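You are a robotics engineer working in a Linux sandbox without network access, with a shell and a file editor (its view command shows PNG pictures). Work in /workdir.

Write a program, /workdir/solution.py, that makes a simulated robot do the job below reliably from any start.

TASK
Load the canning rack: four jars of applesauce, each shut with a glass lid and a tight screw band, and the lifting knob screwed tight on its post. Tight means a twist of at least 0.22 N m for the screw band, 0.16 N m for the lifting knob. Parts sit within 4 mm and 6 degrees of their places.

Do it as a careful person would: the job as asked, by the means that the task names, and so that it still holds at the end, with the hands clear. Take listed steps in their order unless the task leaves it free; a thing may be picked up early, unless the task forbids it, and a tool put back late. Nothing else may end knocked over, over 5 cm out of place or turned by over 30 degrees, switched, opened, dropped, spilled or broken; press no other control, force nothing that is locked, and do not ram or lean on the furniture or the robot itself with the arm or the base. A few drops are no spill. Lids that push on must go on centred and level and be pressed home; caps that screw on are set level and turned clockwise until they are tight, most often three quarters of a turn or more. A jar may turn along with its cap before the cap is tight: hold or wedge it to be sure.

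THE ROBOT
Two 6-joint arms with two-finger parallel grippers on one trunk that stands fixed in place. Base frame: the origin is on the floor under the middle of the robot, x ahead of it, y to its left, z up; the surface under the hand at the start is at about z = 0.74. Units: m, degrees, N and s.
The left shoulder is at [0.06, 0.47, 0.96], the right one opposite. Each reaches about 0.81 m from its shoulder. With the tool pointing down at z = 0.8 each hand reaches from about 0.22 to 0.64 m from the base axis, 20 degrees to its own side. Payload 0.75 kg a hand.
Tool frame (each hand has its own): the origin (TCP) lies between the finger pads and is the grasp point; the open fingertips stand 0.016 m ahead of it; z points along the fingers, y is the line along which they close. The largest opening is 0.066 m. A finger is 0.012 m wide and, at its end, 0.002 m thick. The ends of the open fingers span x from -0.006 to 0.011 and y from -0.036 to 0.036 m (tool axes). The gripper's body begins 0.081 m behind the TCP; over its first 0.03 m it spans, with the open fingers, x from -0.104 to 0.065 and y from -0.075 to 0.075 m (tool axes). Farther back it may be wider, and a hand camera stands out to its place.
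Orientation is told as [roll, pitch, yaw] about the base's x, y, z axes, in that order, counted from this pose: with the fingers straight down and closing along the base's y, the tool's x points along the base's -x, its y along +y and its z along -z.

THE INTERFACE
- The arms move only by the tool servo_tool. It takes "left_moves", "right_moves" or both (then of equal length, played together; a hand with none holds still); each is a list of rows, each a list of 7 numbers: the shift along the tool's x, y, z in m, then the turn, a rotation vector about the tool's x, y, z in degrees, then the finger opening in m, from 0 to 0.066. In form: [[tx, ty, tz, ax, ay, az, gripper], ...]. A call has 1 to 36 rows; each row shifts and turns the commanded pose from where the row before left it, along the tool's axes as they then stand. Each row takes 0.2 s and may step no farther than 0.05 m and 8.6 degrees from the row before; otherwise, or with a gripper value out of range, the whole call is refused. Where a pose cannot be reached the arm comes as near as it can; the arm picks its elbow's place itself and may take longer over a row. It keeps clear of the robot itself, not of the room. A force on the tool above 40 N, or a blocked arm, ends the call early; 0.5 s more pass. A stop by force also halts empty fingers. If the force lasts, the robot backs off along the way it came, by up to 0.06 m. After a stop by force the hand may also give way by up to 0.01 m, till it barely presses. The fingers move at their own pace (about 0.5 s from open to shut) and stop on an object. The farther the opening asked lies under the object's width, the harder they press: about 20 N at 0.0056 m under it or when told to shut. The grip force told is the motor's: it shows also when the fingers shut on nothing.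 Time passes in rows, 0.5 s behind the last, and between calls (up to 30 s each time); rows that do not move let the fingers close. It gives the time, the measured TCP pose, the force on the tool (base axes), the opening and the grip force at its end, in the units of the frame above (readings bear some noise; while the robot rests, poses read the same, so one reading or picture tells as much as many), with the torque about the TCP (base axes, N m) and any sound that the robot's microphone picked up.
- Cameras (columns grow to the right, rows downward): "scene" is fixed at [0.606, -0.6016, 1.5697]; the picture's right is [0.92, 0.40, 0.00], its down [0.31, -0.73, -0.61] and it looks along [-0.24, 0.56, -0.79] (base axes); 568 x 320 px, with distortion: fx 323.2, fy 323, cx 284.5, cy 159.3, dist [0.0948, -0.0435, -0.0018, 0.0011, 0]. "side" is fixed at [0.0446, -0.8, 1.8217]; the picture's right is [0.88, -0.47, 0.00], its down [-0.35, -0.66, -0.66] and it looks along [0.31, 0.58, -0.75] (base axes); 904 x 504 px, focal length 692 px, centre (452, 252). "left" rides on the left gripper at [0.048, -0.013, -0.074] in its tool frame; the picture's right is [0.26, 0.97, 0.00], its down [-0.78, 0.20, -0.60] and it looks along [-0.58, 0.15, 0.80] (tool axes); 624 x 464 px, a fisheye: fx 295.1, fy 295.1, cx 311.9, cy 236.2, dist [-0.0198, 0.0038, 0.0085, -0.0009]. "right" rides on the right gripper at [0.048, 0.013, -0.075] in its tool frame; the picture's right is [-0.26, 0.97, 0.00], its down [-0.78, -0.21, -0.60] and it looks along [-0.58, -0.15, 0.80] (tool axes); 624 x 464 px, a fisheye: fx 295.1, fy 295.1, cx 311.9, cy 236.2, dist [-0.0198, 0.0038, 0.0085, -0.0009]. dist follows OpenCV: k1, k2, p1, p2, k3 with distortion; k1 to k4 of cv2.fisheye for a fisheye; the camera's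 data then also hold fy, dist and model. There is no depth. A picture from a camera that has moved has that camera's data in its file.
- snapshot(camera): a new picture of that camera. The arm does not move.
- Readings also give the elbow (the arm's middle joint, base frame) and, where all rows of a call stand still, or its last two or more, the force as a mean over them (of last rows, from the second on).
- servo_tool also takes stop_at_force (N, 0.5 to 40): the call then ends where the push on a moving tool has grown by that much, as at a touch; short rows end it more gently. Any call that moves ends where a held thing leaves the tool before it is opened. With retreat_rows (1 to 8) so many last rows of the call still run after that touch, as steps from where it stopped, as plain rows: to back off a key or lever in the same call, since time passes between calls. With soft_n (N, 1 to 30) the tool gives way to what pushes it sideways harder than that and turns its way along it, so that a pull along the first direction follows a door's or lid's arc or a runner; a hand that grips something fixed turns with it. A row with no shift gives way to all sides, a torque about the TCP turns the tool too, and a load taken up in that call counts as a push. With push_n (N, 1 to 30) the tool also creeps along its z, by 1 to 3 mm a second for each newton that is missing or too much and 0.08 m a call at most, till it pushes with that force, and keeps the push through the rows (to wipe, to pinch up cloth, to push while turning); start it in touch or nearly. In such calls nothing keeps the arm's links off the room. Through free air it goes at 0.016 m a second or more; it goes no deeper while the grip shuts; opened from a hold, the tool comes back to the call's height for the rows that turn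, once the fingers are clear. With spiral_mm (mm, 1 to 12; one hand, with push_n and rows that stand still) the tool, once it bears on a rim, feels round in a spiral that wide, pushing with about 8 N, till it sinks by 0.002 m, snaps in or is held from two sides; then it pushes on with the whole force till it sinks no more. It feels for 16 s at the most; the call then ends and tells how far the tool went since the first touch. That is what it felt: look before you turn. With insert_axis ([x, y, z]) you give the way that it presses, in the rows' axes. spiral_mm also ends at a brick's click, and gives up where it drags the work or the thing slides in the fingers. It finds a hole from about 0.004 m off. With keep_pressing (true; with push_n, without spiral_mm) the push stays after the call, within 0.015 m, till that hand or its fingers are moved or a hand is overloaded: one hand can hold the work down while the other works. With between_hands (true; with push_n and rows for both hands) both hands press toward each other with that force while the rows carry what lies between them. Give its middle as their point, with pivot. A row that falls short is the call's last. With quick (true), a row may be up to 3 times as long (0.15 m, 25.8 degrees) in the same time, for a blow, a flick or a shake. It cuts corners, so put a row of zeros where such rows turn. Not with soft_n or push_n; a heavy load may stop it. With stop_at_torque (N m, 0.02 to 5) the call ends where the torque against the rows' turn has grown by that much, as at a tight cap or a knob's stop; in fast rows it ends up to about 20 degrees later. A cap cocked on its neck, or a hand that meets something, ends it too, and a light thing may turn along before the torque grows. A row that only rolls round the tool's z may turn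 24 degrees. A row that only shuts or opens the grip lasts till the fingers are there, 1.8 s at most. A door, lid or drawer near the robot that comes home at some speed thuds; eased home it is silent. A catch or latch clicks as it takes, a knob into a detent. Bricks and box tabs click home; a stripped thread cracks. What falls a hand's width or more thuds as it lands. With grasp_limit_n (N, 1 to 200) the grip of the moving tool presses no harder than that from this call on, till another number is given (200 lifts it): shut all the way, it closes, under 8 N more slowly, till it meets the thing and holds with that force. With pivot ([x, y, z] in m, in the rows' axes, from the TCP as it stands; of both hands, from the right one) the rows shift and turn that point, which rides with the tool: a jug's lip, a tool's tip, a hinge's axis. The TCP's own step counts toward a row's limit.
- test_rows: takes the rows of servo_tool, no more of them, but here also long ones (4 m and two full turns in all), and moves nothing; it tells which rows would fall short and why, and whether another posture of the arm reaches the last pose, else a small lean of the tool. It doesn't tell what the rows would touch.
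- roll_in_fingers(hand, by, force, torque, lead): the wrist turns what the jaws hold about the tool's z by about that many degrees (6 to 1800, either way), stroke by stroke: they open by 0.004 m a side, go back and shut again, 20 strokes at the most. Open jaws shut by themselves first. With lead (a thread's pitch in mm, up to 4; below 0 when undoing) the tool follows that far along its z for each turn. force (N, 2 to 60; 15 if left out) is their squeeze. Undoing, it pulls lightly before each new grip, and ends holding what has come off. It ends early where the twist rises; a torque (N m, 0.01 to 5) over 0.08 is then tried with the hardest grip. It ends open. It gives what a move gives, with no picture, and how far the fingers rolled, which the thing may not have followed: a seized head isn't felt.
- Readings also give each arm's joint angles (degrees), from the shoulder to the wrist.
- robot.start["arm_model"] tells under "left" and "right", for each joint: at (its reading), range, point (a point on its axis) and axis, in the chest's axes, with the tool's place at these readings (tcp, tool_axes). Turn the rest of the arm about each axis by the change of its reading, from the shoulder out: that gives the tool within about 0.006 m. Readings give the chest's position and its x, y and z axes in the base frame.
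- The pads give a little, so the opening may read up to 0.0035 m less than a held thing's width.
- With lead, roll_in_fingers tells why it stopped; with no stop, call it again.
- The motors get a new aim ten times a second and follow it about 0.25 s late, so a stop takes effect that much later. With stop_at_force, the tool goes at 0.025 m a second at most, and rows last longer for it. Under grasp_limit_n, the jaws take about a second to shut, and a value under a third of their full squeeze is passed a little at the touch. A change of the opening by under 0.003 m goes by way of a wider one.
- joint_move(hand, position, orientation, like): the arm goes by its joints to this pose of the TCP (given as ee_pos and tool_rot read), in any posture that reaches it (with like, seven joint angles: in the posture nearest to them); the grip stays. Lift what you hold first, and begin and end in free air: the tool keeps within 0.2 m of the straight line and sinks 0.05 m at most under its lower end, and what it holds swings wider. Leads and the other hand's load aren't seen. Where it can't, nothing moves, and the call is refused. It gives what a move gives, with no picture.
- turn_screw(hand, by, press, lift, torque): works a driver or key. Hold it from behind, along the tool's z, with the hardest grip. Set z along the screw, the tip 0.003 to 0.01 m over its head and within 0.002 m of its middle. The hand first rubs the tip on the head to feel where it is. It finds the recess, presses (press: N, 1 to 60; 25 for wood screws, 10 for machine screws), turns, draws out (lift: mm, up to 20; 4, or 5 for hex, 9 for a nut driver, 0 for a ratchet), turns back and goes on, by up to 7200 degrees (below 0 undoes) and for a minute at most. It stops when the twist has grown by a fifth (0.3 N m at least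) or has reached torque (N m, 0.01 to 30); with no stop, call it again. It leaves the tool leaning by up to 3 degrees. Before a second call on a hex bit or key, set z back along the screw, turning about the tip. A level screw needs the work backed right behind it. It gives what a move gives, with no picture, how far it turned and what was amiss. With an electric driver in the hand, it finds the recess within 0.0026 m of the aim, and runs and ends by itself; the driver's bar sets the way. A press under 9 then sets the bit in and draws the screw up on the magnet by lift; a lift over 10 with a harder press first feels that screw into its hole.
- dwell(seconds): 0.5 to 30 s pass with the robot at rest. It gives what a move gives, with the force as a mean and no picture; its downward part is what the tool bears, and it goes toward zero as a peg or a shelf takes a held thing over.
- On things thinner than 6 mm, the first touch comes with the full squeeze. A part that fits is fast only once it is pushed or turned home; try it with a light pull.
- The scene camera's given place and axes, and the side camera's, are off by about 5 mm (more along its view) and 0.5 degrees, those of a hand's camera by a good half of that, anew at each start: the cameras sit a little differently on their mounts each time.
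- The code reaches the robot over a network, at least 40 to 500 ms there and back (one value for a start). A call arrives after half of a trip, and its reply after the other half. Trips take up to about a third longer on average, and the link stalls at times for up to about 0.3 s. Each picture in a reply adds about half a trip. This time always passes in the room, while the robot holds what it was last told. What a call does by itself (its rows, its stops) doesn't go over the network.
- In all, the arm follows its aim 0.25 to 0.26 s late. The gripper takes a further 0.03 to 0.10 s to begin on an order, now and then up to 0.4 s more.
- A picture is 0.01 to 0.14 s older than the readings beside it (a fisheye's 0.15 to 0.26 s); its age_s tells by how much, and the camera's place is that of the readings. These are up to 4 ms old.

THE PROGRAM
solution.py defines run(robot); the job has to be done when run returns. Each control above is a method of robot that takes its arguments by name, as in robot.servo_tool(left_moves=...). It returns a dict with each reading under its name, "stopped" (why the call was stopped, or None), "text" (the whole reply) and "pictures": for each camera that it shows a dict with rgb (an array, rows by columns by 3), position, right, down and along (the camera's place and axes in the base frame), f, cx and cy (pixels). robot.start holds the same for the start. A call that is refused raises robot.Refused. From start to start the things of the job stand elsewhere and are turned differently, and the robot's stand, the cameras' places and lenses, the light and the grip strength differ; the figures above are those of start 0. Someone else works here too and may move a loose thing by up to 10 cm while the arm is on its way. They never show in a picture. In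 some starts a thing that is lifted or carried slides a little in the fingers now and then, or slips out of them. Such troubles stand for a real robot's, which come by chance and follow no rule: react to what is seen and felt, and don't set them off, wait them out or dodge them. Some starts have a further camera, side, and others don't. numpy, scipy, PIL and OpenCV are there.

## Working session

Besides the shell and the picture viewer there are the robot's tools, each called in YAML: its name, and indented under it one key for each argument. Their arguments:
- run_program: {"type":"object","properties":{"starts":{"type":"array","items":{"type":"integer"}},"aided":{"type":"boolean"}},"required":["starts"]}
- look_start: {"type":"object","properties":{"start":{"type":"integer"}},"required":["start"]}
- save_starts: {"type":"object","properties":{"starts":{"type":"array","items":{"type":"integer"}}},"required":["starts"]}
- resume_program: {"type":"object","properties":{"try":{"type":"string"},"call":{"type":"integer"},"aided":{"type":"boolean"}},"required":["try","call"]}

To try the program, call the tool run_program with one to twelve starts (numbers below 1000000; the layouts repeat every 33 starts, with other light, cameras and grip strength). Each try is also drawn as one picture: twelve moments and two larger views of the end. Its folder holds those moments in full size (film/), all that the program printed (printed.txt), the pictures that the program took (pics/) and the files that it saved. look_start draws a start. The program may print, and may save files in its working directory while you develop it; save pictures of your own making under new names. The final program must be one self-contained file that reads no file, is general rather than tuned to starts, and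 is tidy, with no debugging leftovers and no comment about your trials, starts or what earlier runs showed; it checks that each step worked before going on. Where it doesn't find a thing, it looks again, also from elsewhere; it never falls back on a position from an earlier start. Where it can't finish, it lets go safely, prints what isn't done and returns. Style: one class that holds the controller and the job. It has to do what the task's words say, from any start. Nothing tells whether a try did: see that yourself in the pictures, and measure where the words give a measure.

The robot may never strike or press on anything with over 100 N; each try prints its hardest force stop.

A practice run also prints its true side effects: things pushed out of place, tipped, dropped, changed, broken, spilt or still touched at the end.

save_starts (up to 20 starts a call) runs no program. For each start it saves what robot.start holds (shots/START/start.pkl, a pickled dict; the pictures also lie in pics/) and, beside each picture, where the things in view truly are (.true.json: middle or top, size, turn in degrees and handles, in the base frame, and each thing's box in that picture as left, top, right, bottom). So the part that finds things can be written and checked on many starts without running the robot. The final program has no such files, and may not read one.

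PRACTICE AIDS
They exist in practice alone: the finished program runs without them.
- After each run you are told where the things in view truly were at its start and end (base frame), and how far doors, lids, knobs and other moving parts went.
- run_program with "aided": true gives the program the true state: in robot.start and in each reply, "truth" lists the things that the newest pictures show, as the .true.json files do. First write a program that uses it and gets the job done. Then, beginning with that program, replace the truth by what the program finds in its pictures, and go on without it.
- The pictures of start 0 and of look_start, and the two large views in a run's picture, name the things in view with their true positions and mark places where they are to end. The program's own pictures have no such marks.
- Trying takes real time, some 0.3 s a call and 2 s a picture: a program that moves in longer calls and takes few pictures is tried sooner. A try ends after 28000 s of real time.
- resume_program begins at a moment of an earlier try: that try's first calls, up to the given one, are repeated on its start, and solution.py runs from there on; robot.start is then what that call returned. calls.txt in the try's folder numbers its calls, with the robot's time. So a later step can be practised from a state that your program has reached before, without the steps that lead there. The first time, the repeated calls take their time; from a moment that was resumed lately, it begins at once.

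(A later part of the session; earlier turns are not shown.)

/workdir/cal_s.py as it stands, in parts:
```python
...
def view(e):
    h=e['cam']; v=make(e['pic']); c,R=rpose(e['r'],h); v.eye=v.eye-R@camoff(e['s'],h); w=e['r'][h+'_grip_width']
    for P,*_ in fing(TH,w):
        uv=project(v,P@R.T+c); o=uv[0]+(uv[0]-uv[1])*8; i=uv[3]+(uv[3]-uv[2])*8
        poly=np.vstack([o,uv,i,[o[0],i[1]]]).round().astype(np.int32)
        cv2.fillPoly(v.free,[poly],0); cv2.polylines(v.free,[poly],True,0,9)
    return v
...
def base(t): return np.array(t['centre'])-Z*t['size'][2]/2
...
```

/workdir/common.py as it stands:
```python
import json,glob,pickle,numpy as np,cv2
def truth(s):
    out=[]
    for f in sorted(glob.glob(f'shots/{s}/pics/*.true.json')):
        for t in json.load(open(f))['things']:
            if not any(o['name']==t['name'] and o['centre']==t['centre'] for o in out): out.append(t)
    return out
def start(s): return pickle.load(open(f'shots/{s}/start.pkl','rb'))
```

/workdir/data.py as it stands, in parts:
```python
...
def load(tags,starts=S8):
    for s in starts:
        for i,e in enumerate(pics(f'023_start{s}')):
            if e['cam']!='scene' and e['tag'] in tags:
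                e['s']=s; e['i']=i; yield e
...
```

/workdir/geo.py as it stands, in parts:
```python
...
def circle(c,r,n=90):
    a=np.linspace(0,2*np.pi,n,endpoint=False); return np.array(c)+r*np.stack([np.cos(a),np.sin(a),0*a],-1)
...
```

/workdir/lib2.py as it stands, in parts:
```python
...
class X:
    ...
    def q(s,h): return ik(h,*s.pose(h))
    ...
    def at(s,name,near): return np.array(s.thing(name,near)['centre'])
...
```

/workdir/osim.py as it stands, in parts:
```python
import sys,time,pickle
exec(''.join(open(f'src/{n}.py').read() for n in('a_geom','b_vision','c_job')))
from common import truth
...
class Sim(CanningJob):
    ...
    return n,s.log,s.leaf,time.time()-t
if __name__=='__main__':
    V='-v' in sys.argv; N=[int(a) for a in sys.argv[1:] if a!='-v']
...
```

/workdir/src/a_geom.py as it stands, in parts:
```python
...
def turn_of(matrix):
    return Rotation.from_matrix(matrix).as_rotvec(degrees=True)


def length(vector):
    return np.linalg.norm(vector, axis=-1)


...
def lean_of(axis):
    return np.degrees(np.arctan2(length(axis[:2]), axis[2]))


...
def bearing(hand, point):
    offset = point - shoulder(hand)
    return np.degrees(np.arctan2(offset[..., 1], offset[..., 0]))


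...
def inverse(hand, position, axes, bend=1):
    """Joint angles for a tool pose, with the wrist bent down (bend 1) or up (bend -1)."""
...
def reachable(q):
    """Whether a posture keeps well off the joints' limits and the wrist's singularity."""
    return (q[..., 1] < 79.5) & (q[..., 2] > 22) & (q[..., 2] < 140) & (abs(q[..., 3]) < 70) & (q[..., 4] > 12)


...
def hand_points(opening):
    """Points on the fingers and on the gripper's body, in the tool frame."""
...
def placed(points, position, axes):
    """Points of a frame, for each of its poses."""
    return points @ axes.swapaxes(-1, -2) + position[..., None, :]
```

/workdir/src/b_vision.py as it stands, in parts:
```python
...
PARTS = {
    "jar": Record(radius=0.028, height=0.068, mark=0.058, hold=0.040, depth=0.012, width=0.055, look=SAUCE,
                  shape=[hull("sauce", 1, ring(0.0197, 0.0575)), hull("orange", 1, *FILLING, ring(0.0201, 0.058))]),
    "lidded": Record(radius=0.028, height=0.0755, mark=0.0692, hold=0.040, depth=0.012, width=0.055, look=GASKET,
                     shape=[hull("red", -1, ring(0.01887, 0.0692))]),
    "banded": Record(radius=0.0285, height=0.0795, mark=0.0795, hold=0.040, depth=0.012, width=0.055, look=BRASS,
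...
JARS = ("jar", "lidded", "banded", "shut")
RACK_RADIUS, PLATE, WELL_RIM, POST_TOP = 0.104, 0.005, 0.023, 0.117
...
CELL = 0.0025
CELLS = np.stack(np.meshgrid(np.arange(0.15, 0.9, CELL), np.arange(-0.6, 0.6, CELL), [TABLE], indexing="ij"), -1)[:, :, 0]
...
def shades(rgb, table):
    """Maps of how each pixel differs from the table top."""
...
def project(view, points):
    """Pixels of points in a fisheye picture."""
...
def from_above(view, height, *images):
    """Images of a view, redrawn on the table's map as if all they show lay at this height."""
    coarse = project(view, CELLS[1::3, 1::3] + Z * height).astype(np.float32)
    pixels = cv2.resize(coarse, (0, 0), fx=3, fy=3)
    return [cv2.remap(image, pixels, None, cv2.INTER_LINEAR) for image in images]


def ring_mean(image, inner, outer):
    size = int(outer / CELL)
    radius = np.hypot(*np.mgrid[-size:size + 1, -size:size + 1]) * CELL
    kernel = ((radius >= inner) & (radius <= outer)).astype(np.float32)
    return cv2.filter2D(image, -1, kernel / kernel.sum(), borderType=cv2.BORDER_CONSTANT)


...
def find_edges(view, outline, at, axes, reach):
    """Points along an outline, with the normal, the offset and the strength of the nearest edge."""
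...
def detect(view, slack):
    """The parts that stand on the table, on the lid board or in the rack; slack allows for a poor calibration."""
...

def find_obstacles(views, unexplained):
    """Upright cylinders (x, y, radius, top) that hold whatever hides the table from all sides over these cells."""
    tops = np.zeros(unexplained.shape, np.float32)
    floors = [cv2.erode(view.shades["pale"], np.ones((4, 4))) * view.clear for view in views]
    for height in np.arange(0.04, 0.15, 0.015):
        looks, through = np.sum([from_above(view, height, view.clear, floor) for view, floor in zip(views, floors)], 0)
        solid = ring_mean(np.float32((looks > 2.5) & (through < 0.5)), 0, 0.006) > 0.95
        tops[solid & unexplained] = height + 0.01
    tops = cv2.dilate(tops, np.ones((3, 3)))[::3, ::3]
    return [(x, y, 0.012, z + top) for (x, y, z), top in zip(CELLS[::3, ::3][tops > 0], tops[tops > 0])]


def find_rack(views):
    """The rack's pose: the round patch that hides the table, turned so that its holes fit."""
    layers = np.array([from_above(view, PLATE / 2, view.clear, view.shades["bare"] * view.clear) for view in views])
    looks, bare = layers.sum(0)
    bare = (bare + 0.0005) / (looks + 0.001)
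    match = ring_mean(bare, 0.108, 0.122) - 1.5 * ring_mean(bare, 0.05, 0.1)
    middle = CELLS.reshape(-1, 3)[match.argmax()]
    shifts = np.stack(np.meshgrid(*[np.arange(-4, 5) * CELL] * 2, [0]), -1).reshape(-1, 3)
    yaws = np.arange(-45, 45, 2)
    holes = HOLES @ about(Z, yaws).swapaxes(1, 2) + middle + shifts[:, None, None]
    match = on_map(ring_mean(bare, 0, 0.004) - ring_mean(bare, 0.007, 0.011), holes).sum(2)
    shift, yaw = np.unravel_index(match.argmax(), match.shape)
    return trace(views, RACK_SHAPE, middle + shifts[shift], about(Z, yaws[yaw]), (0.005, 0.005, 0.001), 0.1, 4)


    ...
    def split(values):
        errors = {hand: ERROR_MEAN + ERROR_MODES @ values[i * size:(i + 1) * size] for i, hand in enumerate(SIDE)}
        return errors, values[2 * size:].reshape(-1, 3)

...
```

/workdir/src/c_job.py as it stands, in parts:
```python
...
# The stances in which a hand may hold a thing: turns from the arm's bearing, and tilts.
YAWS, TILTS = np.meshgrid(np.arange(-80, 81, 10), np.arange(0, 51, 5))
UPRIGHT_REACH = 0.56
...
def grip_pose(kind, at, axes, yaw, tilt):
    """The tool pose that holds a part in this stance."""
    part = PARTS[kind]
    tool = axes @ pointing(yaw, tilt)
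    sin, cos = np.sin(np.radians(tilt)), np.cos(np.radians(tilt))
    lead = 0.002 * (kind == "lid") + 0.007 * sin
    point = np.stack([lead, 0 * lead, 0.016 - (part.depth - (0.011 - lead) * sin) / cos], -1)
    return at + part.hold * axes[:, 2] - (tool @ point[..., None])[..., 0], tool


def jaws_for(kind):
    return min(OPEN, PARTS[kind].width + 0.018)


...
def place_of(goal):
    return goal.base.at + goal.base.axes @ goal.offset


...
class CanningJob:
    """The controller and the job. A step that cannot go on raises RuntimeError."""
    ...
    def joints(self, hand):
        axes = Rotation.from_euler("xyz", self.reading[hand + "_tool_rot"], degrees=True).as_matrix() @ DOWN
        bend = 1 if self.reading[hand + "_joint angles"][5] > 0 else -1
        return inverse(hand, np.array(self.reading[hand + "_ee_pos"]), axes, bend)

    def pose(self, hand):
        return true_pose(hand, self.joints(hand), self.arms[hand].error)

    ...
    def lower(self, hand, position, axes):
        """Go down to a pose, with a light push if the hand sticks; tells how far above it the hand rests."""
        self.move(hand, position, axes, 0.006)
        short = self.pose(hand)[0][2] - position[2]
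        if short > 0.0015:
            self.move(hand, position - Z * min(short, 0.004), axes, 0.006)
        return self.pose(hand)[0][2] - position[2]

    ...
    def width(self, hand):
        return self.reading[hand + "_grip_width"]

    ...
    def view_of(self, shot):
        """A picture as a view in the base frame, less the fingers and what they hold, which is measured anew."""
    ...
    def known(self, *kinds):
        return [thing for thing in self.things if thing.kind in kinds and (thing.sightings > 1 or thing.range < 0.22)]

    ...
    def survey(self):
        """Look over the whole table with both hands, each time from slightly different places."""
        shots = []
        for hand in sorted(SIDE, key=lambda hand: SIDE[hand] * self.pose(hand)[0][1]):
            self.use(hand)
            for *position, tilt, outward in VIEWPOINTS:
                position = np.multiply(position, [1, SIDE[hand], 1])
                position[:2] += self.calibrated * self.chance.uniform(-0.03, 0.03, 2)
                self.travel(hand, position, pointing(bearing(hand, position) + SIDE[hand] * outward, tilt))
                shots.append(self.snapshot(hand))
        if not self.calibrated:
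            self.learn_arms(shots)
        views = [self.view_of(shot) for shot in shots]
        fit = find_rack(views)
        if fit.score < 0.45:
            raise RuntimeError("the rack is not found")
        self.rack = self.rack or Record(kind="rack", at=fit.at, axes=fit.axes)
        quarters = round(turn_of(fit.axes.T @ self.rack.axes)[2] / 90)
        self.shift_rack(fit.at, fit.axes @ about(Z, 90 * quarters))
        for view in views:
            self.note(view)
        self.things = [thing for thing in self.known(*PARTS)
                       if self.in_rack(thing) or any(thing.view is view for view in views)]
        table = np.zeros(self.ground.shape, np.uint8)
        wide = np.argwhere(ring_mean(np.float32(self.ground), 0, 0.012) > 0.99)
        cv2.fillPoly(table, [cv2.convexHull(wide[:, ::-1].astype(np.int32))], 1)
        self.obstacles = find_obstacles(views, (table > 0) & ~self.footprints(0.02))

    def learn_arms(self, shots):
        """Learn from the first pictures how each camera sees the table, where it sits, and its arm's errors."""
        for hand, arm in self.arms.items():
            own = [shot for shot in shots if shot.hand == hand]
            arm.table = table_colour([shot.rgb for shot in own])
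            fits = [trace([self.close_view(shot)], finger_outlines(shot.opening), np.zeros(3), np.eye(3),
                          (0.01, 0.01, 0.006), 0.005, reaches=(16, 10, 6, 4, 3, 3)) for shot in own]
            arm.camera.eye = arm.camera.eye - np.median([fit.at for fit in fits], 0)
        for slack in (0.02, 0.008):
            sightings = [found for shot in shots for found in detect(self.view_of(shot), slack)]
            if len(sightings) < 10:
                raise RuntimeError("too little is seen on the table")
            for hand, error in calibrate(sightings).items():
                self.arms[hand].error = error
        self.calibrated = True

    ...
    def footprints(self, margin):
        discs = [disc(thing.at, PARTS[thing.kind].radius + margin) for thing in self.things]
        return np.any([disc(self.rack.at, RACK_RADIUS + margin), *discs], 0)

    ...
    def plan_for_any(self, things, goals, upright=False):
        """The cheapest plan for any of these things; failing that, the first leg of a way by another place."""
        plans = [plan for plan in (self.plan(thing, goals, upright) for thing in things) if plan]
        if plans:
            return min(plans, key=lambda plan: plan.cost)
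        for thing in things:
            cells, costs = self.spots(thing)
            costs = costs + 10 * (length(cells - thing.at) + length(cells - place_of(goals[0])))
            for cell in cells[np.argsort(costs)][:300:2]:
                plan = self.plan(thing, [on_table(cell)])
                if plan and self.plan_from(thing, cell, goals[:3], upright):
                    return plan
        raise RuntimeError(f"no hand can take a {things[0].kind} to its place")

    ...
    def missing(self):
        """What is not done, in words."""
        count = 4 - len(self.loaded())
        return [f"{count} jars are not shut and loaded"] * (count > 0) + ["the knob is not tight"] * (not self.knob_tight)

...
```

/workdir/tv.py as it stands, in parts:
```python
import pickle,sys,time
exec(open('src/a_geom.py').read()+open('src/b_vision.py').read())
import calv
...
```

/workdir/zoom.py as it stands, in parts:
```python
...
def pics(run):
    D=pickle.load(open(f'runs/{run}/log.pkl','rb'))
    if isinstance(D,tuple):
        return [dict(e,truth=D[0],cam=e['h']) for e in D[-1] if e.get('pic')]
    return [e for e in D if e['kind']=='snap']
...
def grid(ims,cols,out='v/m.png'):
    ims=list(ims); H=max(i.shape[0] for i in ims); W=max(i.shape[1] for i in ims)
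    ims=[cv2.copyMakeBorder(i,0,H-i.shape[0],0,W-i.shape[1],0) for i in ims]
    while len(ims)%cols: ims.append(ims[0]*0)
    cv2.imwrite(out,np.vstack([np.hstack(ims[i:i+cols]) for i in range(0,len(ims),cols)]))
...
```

```bash
cd /workdir; cat > t8.py <<'E'
from osim import *
for n,k in((10,'band'),(24,'lid')):
    s=Sim(n); m=s.obstacles[1]; t=min(s.known(k),key=lambda t:length(t.at[:2]-m[:2])*(1 if t.at[0]>m[0] else 9)); s.things=[t]
    s.obstacles[1]=(*m[:2],.024,.86)
    Yw,Tl=np.meshgrid(np.arange(-110,111,10),np.arange(0,56,5)); h='right'
    p,R=grip_pose(k,t.at,t.axes,bearing(h,t.at)+Yw,Tl); q=inverse(h,p,R); P=placed(hand_points(jaws_for(k)),p,R); g=s.gap(P,[t])
    print(n,t.at,m); print('   ',' '.join('%4d'%y for y in Yw[0]))
    for i in range(len(Tl)): print('%2d '%Tl[i,0],' '.join(('%3d'%(g[i,j]*1000)+(' ' if reachable(q[i,j]) else 'j' if q[i,j,2]>22 else 'e')) if q[i,j,2]>8 and g[i,j]>-.008 else '    ' for j in range(Yw.shape[1])))
E
python t8.py
```

```text
10 [ 0.636  -0.239   0.7395] (np.float64(0.558), np.float64(-0.285), 0.03, 0.87)
    -110 -100  -90  -80  -70  -60  -50  -40  -30  -20  -10    0   10   20   30   40   50   60   70   80   90  100  110
 0                                                                                                                    
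 5                                                -5e       -1e  -5e  -4e                                             
10                                           -1   -7        -6                  -3   -2e                              
15                                           -7   -6                            -3                                    
20                       -6e                      -7                            -7                                    
25                       -6e                                                                                          
30                                                                                                                    
35                                                                                                                    
40                       -7j                                                                                          
45                       -3j                                                                                          
50                        0j                                                                                          
55                        2j                                                                                          
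24 [ 0.589  -0.439   0.7395] (np.float64(0.508), np.float64(-0.43), 0.03, 0.87)
    -110 -100  -90  -80  -70  -60  -50  -40  -30  -20  -10    0   10   20   30   40   50   60   70   80   90  100  110
 0                            -1    1             -2   -5   -2              1    0                                    
 5                            -6   -1             -7        -7             -1   -6                                    
10                                                                                                                 -5 
15                                                                                                                  2 
20                                                                                                            -2   10 
25   -6                                                                                                  -7    5   15 
30    0                                                                                                   0    9   18 
35    4   -5                                                                                        -6    4   12   19 
40    7j  -1                                                                                        -2    7   14   20j
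45   10e   1                                                                                         1    9   16   20e
50         3j  -5                                                                              -6    3   11   17j     
55         5j  -3                                                                              -4    5   12   17j     
```

```bash
cd /workdir; python - <<'E'
s=open('src/a_geom.py').read()
s=s.replace("    return (q[..., 1] < 79.5) & (q[..., 2] > 22) & (q[..., 2] < 140) & (abs(q[..., 3]) < 70) & (q[..., 4] > 12)",
"    return ((q > [-120, -30, 21, -70, 12, -150]) & (q < [120, 79.5, 140, 70, 120, 150])).all(-1)")
open('src/a_geom.py','w').write(s)
s=open('src/b_vision.py').read()
a=s.index("def find_obstacles"); b=s.index("def find_rack")
s=s[:a]+'''def find_obstacles(views, ground, explained):
    """Upright cylinders (x, y, radius, top) that hold the things on the table which are no part of the job."""
    wide = ring_mean(np.float32(ground), 0, 0.012) > 0.9
    unexplained = np.maximum.accumulate(wide) & ~explained
    tops = np.zeros(ground.shape, np.float32)
    floors = [cv2.erode(view.shades["pale"], np.ones((4, 4))) * view.clear for view in views]
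    for height in np.arange(0.04, 0.15, 0.015):
        looks, through = np.sum([from_above(view, height, view.clear, floor) for view, floor in zip(views, floors)], 0)
        solid = ring_mean(np.float32((looks > 2.5) & (through < 0.5)), 0, 0.006) > 0.95
        tops[solid & unexplained] = height + 0.01
    # A broad patch is taken for a sheet that leans back from its front edge.
    covered = np.uint8(unexplained & (ring_mean(np.float32(ground), 0, 0.012) < 0.6))
    sheets = cv2.morphologyEx(covered, cv2.MORPH_OPEN, np.ones((37, 37)))
    slopes = np.minimum(sheets * np.cumsum(sheets, 0) * 1.5 * CELL + sheets * 0.015, 0.22)
    solids = []
    for heights, step, radius in ((tops * (sheets == 0), 3, 0.012), (slopes, 8, 0.018)):
        cells, heights = CELLS[::step, ::step], heights[::step, ::step]
        solids += [(x, y, radius, z + top) for (x, y, z), top in zip(cells[heights > 0], heights[heights > 0])]
    return solids


'''+s[b:]
open('src/b_vision.py','w').write(s)
s=open('src/c_job.py').read()
a=s.index("        table = np.zeros(self.ground.shape"); b=s.index("    def learn_arms")
s=s[:a]+"        self.obstacles = find_obstacles(views, self.ground, self.footprints(0.02))\n\n"+s[b:]
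s=s.replace("np.arange(-80, 81, 10)","np.arange(-120, 121, 10)")
s=s.replace('''lead = 0.002 * (kind == "lid") + 0.007 * sin''','''lead = 0.007 * sin if kind in ("shut", "knob") else 0.004 + 0.003 * sin''')
s=s.replace("cells[np.argsort(costs)][:300:2]","cells[np.argsort(costs)][::3]")
open('src/c_job.py','w').write(s)
E
cat > dev.py <<'E'


# ---- development wrapper (not part of the final program)
import pickle, traceback, time as _time
np.set_printoptions(precision=4, suppress=True, linewidth=220)
_NM = {'jar': 'preserving jar', 'lidded': 'preserving jar', 'banded': 'preserving jar', 'shut': 'preserving jar', 'lid': 'glass lid', 'band': 'screw band', 'knob': 'lifting knob', 'rack': 'canning rack'}


def run(robot):
    log = []; out = open('ev.txt', 'w'); st = Record(n=0, truth=[], depth=0, pics=0, t=0)
    def say(*a): print('%4d %5.0f' % (st.n, st.t), ' ' * st.depth, *a, file=out, flush=True)
    class Proxy:
        start = robot.start; Refused = robot.Refused
        def __getattr__(s, name):
            def f(**k):
                r = getattr(robot, name)(**k); st.n += 1; st.t = r.get('time', st.t)
                if r.get('truth'): st.truth = r['truth']
                if name != 'snapshot':
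                    if r.get('stopped'): say('STOP', r['stopped'][:110])
                    for l in r['text'].split('\n'):
                        if 'out of reach' in l or 'sound' in l.lower() or 'fell short' in l: say('TEXT', l[:170])
                    log.append(dict(kind=name, n=st.n, args=k, r={a: b for a, b in r.items() if a not in ('pictures', 'truth')}))
                return r
            return f
    job = CanningJob(Proxy())
    def tr(kind, at, axes):
        h = POST_TOP if kind == 'rack' else .068 if kind in JARS else PARTS[kind].height
        c = at + axes[:, 2] * h / 2; T = [t for t in st.truth if t['name'] == _NM[kind]]
        if not T: return ''
        t = min(T, key=lambda t: length(t['centre'] - c)); return 'err%s tilt%s' % (np.round((c - t['centre']) * 1000, 1), t['tilt'])
    def fmt(a):
        if isinstance(a, Record):
            if hasattr(a, 'thing'): return 'PLAN %s %s->%s %s t%d y%d/%d c%.1f' % (a.hand, fmt(a.thing), a.goal.base.kind, place_of(a.goal).round(3), a.tilt, a.take, a.put, a.cost)
            if hasattr(a, 'kind'): return '%s%s' % (a.kind, a.at.round(3))
            return '.'
        if isinstance(a, np.ndarray): return str(a.round(4)) if a.size < 4 else '.'
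        return str(a) if isinstance(a, (str, int, float)) else '.'
    def wrapm(name, after=None, before=True):
        f = getattr(job, name)
        def g(*a, **k):
            if before: say(name, *map(fmt, a)); st.depth += 1
            try:
                r = f(*a, **k)
                if after: after(r, *a)
                return r
            except RuntimeError as e:
                if name == 'step': say('TROUBLE', e)
                raise
            finally:
                if before: st.depth -= 1
        setattr(job, name, g)
    for n in ('carry_out', 'screw_band', 'screw_knob', 'drag_rack', 'recover', 'set_aside'): wrapm(n)
    wrapm('step', before=False)
    def a_survey(r):
        say('errors', *[(h, a.error.round(1)) for h, a in job.arms.items()]); say('obstacles', len(job.obstacles), 'rack', job.rack.at)
        say(*['%s%s#%d' % (t.kind, t.at.round(3), t.sightings) for t in job.things])
        pickle.dump((job.ground, job.obstacles, [(t.kind, t.at) for t in job.things], job.rack), open('map%d.pkl' % st.n, 'wb'))
    wrapm('survey', a_survey)
    def a_snap(shot, hand):
        arm = job.arms[hand]; st.pics += 1; shot.n = st.n
        log.append(dict(kind='snap', n=st.n, hand=hand, q=shot.q, opening=shot.opening, truth=st.truth, held=arm.held and dict(vars(arm.held)),
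                        things=[(t.kind, t.at.copy(), t.axes) for t in job.things], rack=job.rack and (job.rack.at, job.rack.axes), other=job.pose('right' if hand == 'left' else 'left'),
                        png=cv2.imencode('.png', shot.rgb)[1]))
    wrapm('snapshot', a_snap, False)
    def a_look(view, hand):
        held = job.arms[hand].held
        if held: say('inhand', held.kind, (held.at * 1000).round(1), 'lean%.1f' % lean_of((view.tool[1] @ held.axes)[:, 2]), tr(held.kind, view.tool[0] + view.tool[1] @ held.at, view.tool[1] @ held.axes))
    wrapm('look', a_look, False)
    wrapm('inspect', lambda r, h, t, *a: say('seen', fmt(t), 'lean%.1f' % t.lean, tr(t.kind, t.at, t.axes)), False)
    wrapm('trace_rack', lambda r, v: say('rack', r, job.rack.at, '%.1f' % turn_of(job.rack.axes)[2], tr('rack', job.rack.at, job.rack.axes)), False)
    n0 = Record(n=0)
    def a_settle(r, h, p, *a): say('settle', h[0], ((job.pose(h)[0] - p) * 1000).round(1))
    wrapm('settle', a_settle, False)
    wrapm('lower', lambda r, h, p, *a: say('lower', h[0], ((job.pose(h)[0] - p) * 1000).round(1), 'F', job.reading[h + '_contact_force']), False)
    wrapm('set_jaws', lambda r, h, o, *a: o or say('grip', h[0], job.width(h), job.reading[h + '_finger_force']), False)
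    wrapm('roll', lambda r, h, a, *b: a > 0 and say('roll', h[0], int(a), 'q6 %d' % job.joints(h)[5], 'T', job.reading[h + '_wrist_torque'][2], 'z%.4f' % job.pose(h)[0][2], 'F', job.reading[h + '_contact_force'], job.width(h), r), False)
    try:
        job.run()
        say('END', job.missing())
        print('END', job.missing(), 'calls', st.n, 'pics', st.pics, 't', st.t)
    except Exception:
        say(traceback.format_exc()); print(traceback.format_exc()[-600:])
    finally:
        pickle.dump(dict(log=log, arms={h: dict(error=a.error, camera=a.camera, table=getattr(a, 'table', None)) for h, a in job.arms.items()}), open('log.pkl', 'wb'))
E
cat > build.sh <<'E'
cd /workdir; cat src/a_geom.py src/b_vision.py src/c_job.py > sol.py
if [ "$1" = final ]; then cp sol.py solution.py; else cat sol.py dev.py > solution.py; fi
python -c "import solution" && wc -l solution.py
E
sh build.sh; python osim.py 7 10 24 30
```

```text
1419 solution.py
7 24 leaf0.072 7s shut>RR40 shut>TR0 DRAG0.16 knob>TR35 h 7
10 18 leaf0.082 5s FAIL no hand can take a band to its place h 7
24 23 leaf0.060 4s DRAG0.04 knob>TL0 h 7
30 22 leaf-0.036 4s DRAG0.03 h 7
```

run_program:
  starts: [0,1,2]
  aided: true

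```text
start 0: the program ran to its end; ended at 372 s after 80 calls; force stops 0; side effects: none; picture: runs/024_start0/film.png
truly, at the start (base frame, m): canning rack middle [0.555, -0.006, 0.798], turned -89.0 degrees; preserving jar middle [0.496, 0.164, 0.774], turned 93.0 degrees; glass lid middle [0.356, -0.13, 0.754], turned 86.0 degrees; preserving jar middle [0.48, 0.255, 0.774], turned -150.0 degrees; glass lid middle [0.361, -0.336, 0.746], turned 152.0 degrees; preserving jar middle [0.593, 0.189, 0.774], turned -144.0 degrees; glass lid middle [0.531, -0.169, 0.754], turned -123.0 degrees; preserving jar middle [0.369, 0.179, 0.774], turned -113.0 degrees; glass lid middle [0.625, -0.167, 0.754], turned 90.0 degrees; screw band middle [0.323, -0.257, 0.75], turned -94.0 degrees; screw band middle [0.44, -0.27, 0.75], turned 87.0 degrees; screw band middle [0.529, -0.271, 0.75], turned -31.0 degrees; screw band middle [0.616, -0.288, 0.75], turned -93.0 degrees; lifting knob middle [0.367, -0.038, 0.757], turned 3.0 degrees; lid board middle [0.508, -0.167, 0.744], turned 90.0 degrees; gear head middle [0.448, -0.385, 0.766], turned -90.0 degrees
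truly, at the end (base frame, m): canning rack middle [0.555, -0.006, 0.798], turned -89.0 degrees; preserving jar middle [0.496, 0.164, 0.774], turned 93.0 degrees; glass lid middle [0.356, -0.13, 0.754], turned 86.0 degrees; preserving jar middle [0.48, 0.255, 0.774], turned -150.0 degrees; glass lid middle [0.361, -0.336, 0.746], turned 152.0 degrees; preserving jar middle [0.593, 0.189, 0.774], turned -144.0 degrees; glass lid middle [0.531, -0.169, 0.754], turned -123.0 degrees; preserving jar middle [0.369, 0.179, 0.774], turned -113.0 degrees; glass lid middle [0.625, -0.167, 0.754], turned 90.0 degrees; screw band middle [0.323, -0.257, 0.75], turned -94.0 degrees; screw band middle [0.44, -0.27, 0.75], turned 87.0 degrees; screw band middle [0.529, -0.271, 0.75], turned -31.0 degrees; screw band middle [0.616, -0.288, 0.75], turned -93.0 degrees; lifting knob middle [0.367, -0.038, 0.757], turned 3.0 degrees; mashing paddle middle [0.406, -0.468, 0.757], turned 110.0 degrees; gear head middle [0.448, -0.385, 0.766], turned -90.0 degrees
Not done: 4 jars are not shut and loaded; the knob is not tight (no hand can take a jar to its place)
END ['4 jars are not shut and loaded', 'the knob is not tight'] calls 80 pics 20 t 371.6

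start 1: the program ran to its end; ended at 543 s after 71 calls; force stops 0; side effects: none; picture: runs/024_start1/film.png
truly, at the start (base frame, m): canning rack middle [0.534, -0.001, 0.798], turned -90.0 degrees; preserving jar middle [0.525, 0.194, 0.774], turned 85.0 degrees; glass lid middle [0.355, -0.405, 0.746], turned -174.0 degrees; preserving jar middle [0.368, -0.01, 0.774], turned 177.0 degrees; glass lid middle [0.333, -0.218, 0.754], turned -96.0 degrees; preserving jar middle [0.437, 0.19, 0.774], turned -146.0 degrees; glass lid middle [0.501, -0.212, 0.754], turned 82.0 degrees; preserving jar middle [0.681, 0.195, 0.774], turned -171.0 degrees; glass lid middle [0.568, -0.212, 0.754], turned -111.0 degrees; screw band middle [0.345, -0.315, 0.75], turned 112.0 degrees; screw band middle [0.45, -0.357, 0.75], turned 31.0 degrees; screw band middle [0.668, -0.357, 0.75], turned 165.0 degrees; screw band middle [0.562, -0.323, 0.75], turned 160.0 degrees; lifting knob middle [0.349, 0.069, 0.757], turned 164.0 degrees; lid board middle [0.463, -0.207, 0.744], turned 82.0 degrees; gear head middle [0.448, -0.435, 0.766], turned -90.0 degrees
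truly, at the end (base frame, m): canning rack middle [0.534, -0.001, 0.798], turned -90.0 degrees; preserving jar middle [0.525, 0.194, 0.774], turned 85.0 degrees; glass lid middle [0.355, -0.405, 0.746], turned -174.0 degrees; preserving jar middle [0.368, -0.01, 0.774], turned 177.0 degrees; glass lid middle [0.333, -0.218, 0.754], turned -96.0 degrees; preserving jar middle [0.437, 0.19, 0.774], turned -146.0 degrees; glass lid middle [0.501, -0.212, 0.754], turned 82.0 degrees; preserving jar middle [0.681, 0.195, 0.774], turned -171.0 degrees; glass lid middle [0.568, -0.212, 0.754], turned -111.0 degrees; screw band middle [0.345, -0.315, 0.75], turned 112.0 degrees; screw band middle [0.45, -0.357, 0.75], turned 31.0 degrees; screw band middle [0.668, -0.357, 0.75], turned 165.0 degrees; screw band middle [0.562, -0.323, 0.75], turned 160.0 degrees; lifting knob middle [0.349, 0.069, 0.757], turned 164.0 degrees; gear head middle [0.448, -0.435, 0.766], turned -90.0 degrees; mashing paddle middle [0.405, -0.518, 0.757], turned 110.0 degrees
Not done: 4 jars are not shut and loaded; the knob is not tight (there is no room to work)
END ['4 jars are not shut and loaded', 'the knob is not tight'] calls 71 pics 17 t 543.0

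start 2: the program ran to its end; ended at 425 s after 64 calls; force stops 0; side effects: none; picture: runs/024_start2/film.png
truly, at the start (base frame, m): canning rack middle [0.523, -0.024, 0.798], turned -86.0 degrees; preserving jar middle [0.436, 0.146, 0.774], turned 70.0 degrees; glass lid middle [0.323, -0.235, 0.754], turned 134.0 degrees; preserving jar middle [0.345, 0.229, 0.774], turned 63.0 degrees; glass lid middle [0.441, -0.243, 0.754], turned -91.0 degrees; preserving jar middle [0.346, 0.084, 0.774], turned -63.0 degrees; glass lid middle [0.503, -0.223, 0.754], turned 90.0 degrees; preserving jar middle [0.53, 0.161, 0.774], turned -168.0 degrees; glass lid middle [0.605, -0.27, 0.751], turned 84.0 degrees; screw band middle [0.304, -0.096, 0.75], turned 155.0 degrees; screw band middle [0.431, -0.338, 0.75], turned 151.0 degrees; screw band middle [0.303, -0.346, 0.75], turned 153.0 degrees; screw band middle [0.698, -0.291, 0.75], turned -24.0 degrees; lifting knob middle [0.298, -0.011, 0.757], turned 109.0 degrees; lid board middle [0.464, -0.223, 0.744], turned 90.0 degrees; gear head middle [0.398, -0.435, 0.766], turned -90.0 degrees
truly, at the end (base frame, m): canning rack middle [0.523, -0.024, 0.798], turned -86.0 degrees; preserving jar middle [0.436, 0.146, 0.774], turned 70.0 degrees; glass lid middle [0.323, -0.235, 0.754], turned 134.0 degrees; preserving jar middle [0.345, 0.229, 0.774], turned 63.0 degrees; glass lid middle [0.441, -0.243, 0.754], turned -91.0 degrees; preserving jar middle [0.346, 0.084, 0.774], turned -63.0 degrees; glass lid middle [0.503, -0.223, 0.754], turned 90.0 degrees; preserving jar middle [0.53, 0.161, 0.774], turned -168.0 degrees; glass lid middle [0.605, -0.27, 0.751], turned 84.0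 degrees; screw band middle [0.304, -0.096, 0.75], turned 155.0 degrees; screw band middle [0.431, -0.338, 0.75], turned 151.0 degrees; screw band middle [0.303, -0.346, 0.75], turned 153.0 degrees; screw band middle [0.698, -0.291, 0.75], turned -24.0 degrees; lifting knob middle [0.298, -0.011, 0.757], turned 109.0 degrees; gear head middle [0.398, -0.435, 0.766], turned -90.0 degrees; mashing paddle middle [0.355, -0.518, 0.757], turned 110.0 degrees
Not done: 4 jars are not shut and loaded; the knob is not tight (no hand can take a jar to its place)
END ['4 jars are not shut and loaded', 'the knob is not tight'] calls 64 pics 14 t 424.8
```

```bash
cd /workdir; cut -c1-420 runs/024_start0/ev.txt | head -40; cat > mapv.py <<'E'
import pickle,glob,sys,numpy as np,cv2
from zoom import grid
from sol import *
ims=[]
for r in sys.argv[1:]:
  for d in sorted(glob.glob(f'runs/{r}*')):
    g,obs,th,rack=pickle.load(open(sorted(glob.glob(d+'/map*.pkl'))[0],'rb'))
    im=np.dstack([g*60,g*110,g*60]).astype(np.uint8); P=lambda x,y:(int((y+.6)/CELL),int((x-.15)/CELL))
    for x,y,r_,t in sorted(obs,key=lambda o:o[3]): cv2.circle(im,P(x,y),int(r_/CELL),(0,int(max(0,255-(t-.74)*1500)),255),-1)
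    for k,a in th: cv2.circle(im,P(*a[:2]),int(PARTS[k].radius/CELL),dict(jar=(0,160,255),lid=(255,255,0),band=(255,0,255)).get(k,(255,255,255)),1)
    cv2.circle(im,P(*rack.at[:2]),41,(255,255,255),1); im=im[::-1,::-1].copy(); cv2.putText(im,d[5:],(3,290),0,.5,(255,255,255)); ims.append(im)
grid(ims,min(4,len(ims)))
E
python mapv.py 024
```

```text
   0     0  survey
  32    57   errors ('left', array([-0.9, -0.7,  0.5,  2.7,  0.3,  1.2, -0.6, -2. , -0.9, -0. ,  0.1])) ('right', array([-0.3, -0.9,  0.4,  0.9,  0.8, -0.5,  1.1,  0.2, -1.6,  0.1, -0.1]))
  32    57   obstacles 484 rack [ 0.5536 -0.005   0.74  ]
  32    57   jar[0.479 0.256 0.74 ]#3 jar[0.494 0.166 0.74 ]#2 lid[ 0.359 -0.335  0.741]#4 lid[ 0.528 -0.169  0.749]#5 band[ 0.439 -0.27   0.74 ]#4 band[ 0.529 -0.271  0.74 ]#5 knob[ 0.365 -0.037  0.74 ]#5 lid[ 0.358 -0.134  0.75 ]#3 band[ 0.322 -0.257  0.74 ]#2 band[ 0.615 -0.288  0.74 ]#3 lid[ 0.625 -0.166  0.745]#3
  32    57  carry_out PLAN left jar[0.494 0.166 0.74 ]->table [ 0.425 -0.088  0.74 ] t30 y-70/0 c27.2
  41    91  TROUBLE the jar is not where it was
  41    91  recover
  43    95  carry_out PLAN left jar[0.479 0.256 0.74 ]->table [ 0.425 -0.088  0.74 ] t25 y-110/0 c23.7
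  50   107  TROUBLE the jar is not where it was
  50   107  recover
  52   111  TROUBLE no hand can take a jar to its place
  52   111  recover
  54   130  TROUBLE no hand can take a jar to its place
  54   130  recover
  56   150  TROUBLE no hand can take a jar to its place
  56   150  recover
  58   169  TROUBLE no hand can take a jar to its place
  58   169  recover
  60   189  TROUBLE no hand can take a jar to its place
  60   189  recover
  62   208  TROUBLE no hand can take a jar to its place
  62   208  recover
  64   228  TROUBLE no hand can take a jar to its place
  64   228  recover
  66   246  TROUBLE no hand can take a jar to its place
  66   246  recover
  68   265  TROUBLE no hand can take a jar to its place
  68   265  recover
  70   284  TROUBLE no hand can take a jar to its place
  70   284  recover
  72   304  TROUBLE no hand can take a jar to its place
  72   304  recover
  74   324  TROUBLE no hand can take a jar to its place
  74   324  recover
  76   344  TROUBLE no hand can take a jar to its place
  76   344  recover
  80   372  END ['4 jars are not shut and loaded', 'the knob is not tight']
```

View /workdir/v/m.png

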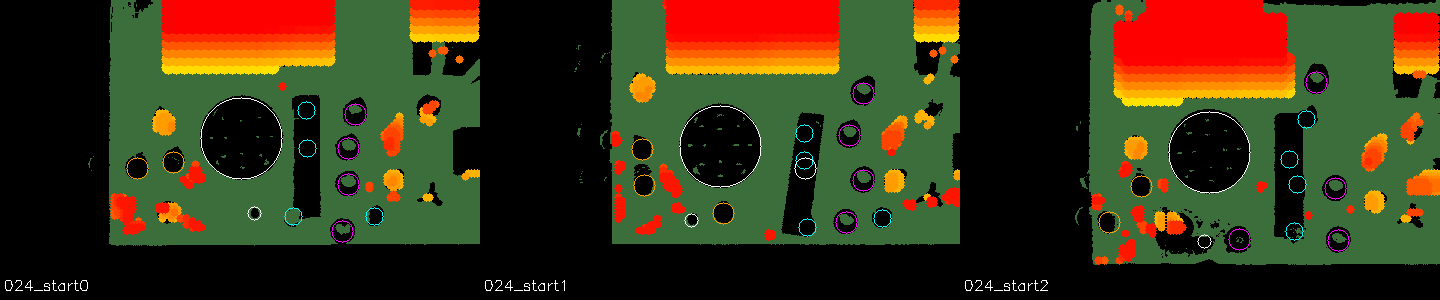

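```bash
cd /workdir; cat > rp.py <<'E'
import pickle,glob,sys,time
exec(''.join(open(f'src/{n}.py').read() for n in('a_geom','b_vision','c_job')))
from zoom import grid
np.set_printoptions(precision=4,suppress=True,linewidth=200)
NM={'jar':'preserving jar','lidded':'preserving jar','banded':'preserving jar','shut':'preserving jar','lid':'glass lid','band':'screw band','knob':'lifting knob','rack':'canning rack'}
def load(run):
    D=pickle.load(open(glob.glob(f'runs/{run}*/log.pkl')[0] if '_start' not in run else f'runs/{run}/log.pkl','rb'))
    job=CanningJob.__new__(CanningJob); job.arms={h:Record(held=None,**a) for h,a in D['arms'].items()}
    job.things=[]; job.obstacles=[]; job.rack=None; job.ground=np.zeros(CELLS.shape[:2],bool); job.log=D['log']
    job.snaps=[Record(**{k:v for k,v in e.items() if k!='png'},png=e['png']) for e in D['log'] if e['kind']=='snap']; return job
def shot(e): return Record(hand=e.hand,q=e.q,opening=e.opening,rgb=cv2.imdecode(e.png,1))
def vw(job,e):
    job.arms[e.hand].held=e.held and Record(**e.held); return job.view_of(shot(e))
def at_n(job,n): return min(job.snaps,key=lambda e:abs(e.n-n))
def draw(v,things=(),txt='',k=1):
    im=cv2.cvtColor(v.rgb,4).copy(); edge=cv2.morphologyEx(v.clear,cv2.MORPH_GRADIENT,np.ones((2,2)))>0; im[edge]=(255,80,0)
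    for d in things:
        for o in PARTS[d.kind].shape:
            P=find_edges(v,o,d.at,d.axes,3)[0]
            for p in project(v,P): cv2.circle(im,(int(p[0]+.5),int(p[1]+.5)),1,(0,0,255),-1)
        p=project(v,d.at+Z*PARTS[d.kind].mark); cv2.putText(im,d.kind,(int(p[0]-12),int(p[1]+4)),0,.45,(255,255,255))
    im=cv2.resize(im,None,fx=k,fy=k,interpolation=cv2.INTER_AREA); cv2.putText(im,txt,(3,15),0,.5,(0,255,255)); return im
def show(run,ns,k=.75,cols=4):
    job=load(run); ims=[]
    for n in ns:
        e=at_n(job,n); v=vw(job,e); D=detect(v,0); h=job.arms[e.hand].held
        if h: D.append(Record(kind=h.kind,at=v.tool[0]+v.tool[1]@h.at,axes=v.tool[1]@h.axes)); 
        ims.append(draw(v,D,'%s %d %s'%(run[-9:],e.n,e.hand),k))
    return ims
if __name__=='__main__':
    ims=[]
    for a in sys.argv[1:]:
        r,ns=a.split(':'); ims+=show(r,[int(n) for n in ns.split(',')])
    grid(ims,min(4,len(ims)))
E
python - <<'E'
from rp import *
job=load('024_start2'); ns=[e.n for e in job.snaps if e.hand=='left'][:7]
j0=load('024_start0')
grid(show('024_start2',ns)+show('024_start0',[e.n for e in j0.snaps[14:15]]),4)
E
```

```text
(no output)
```

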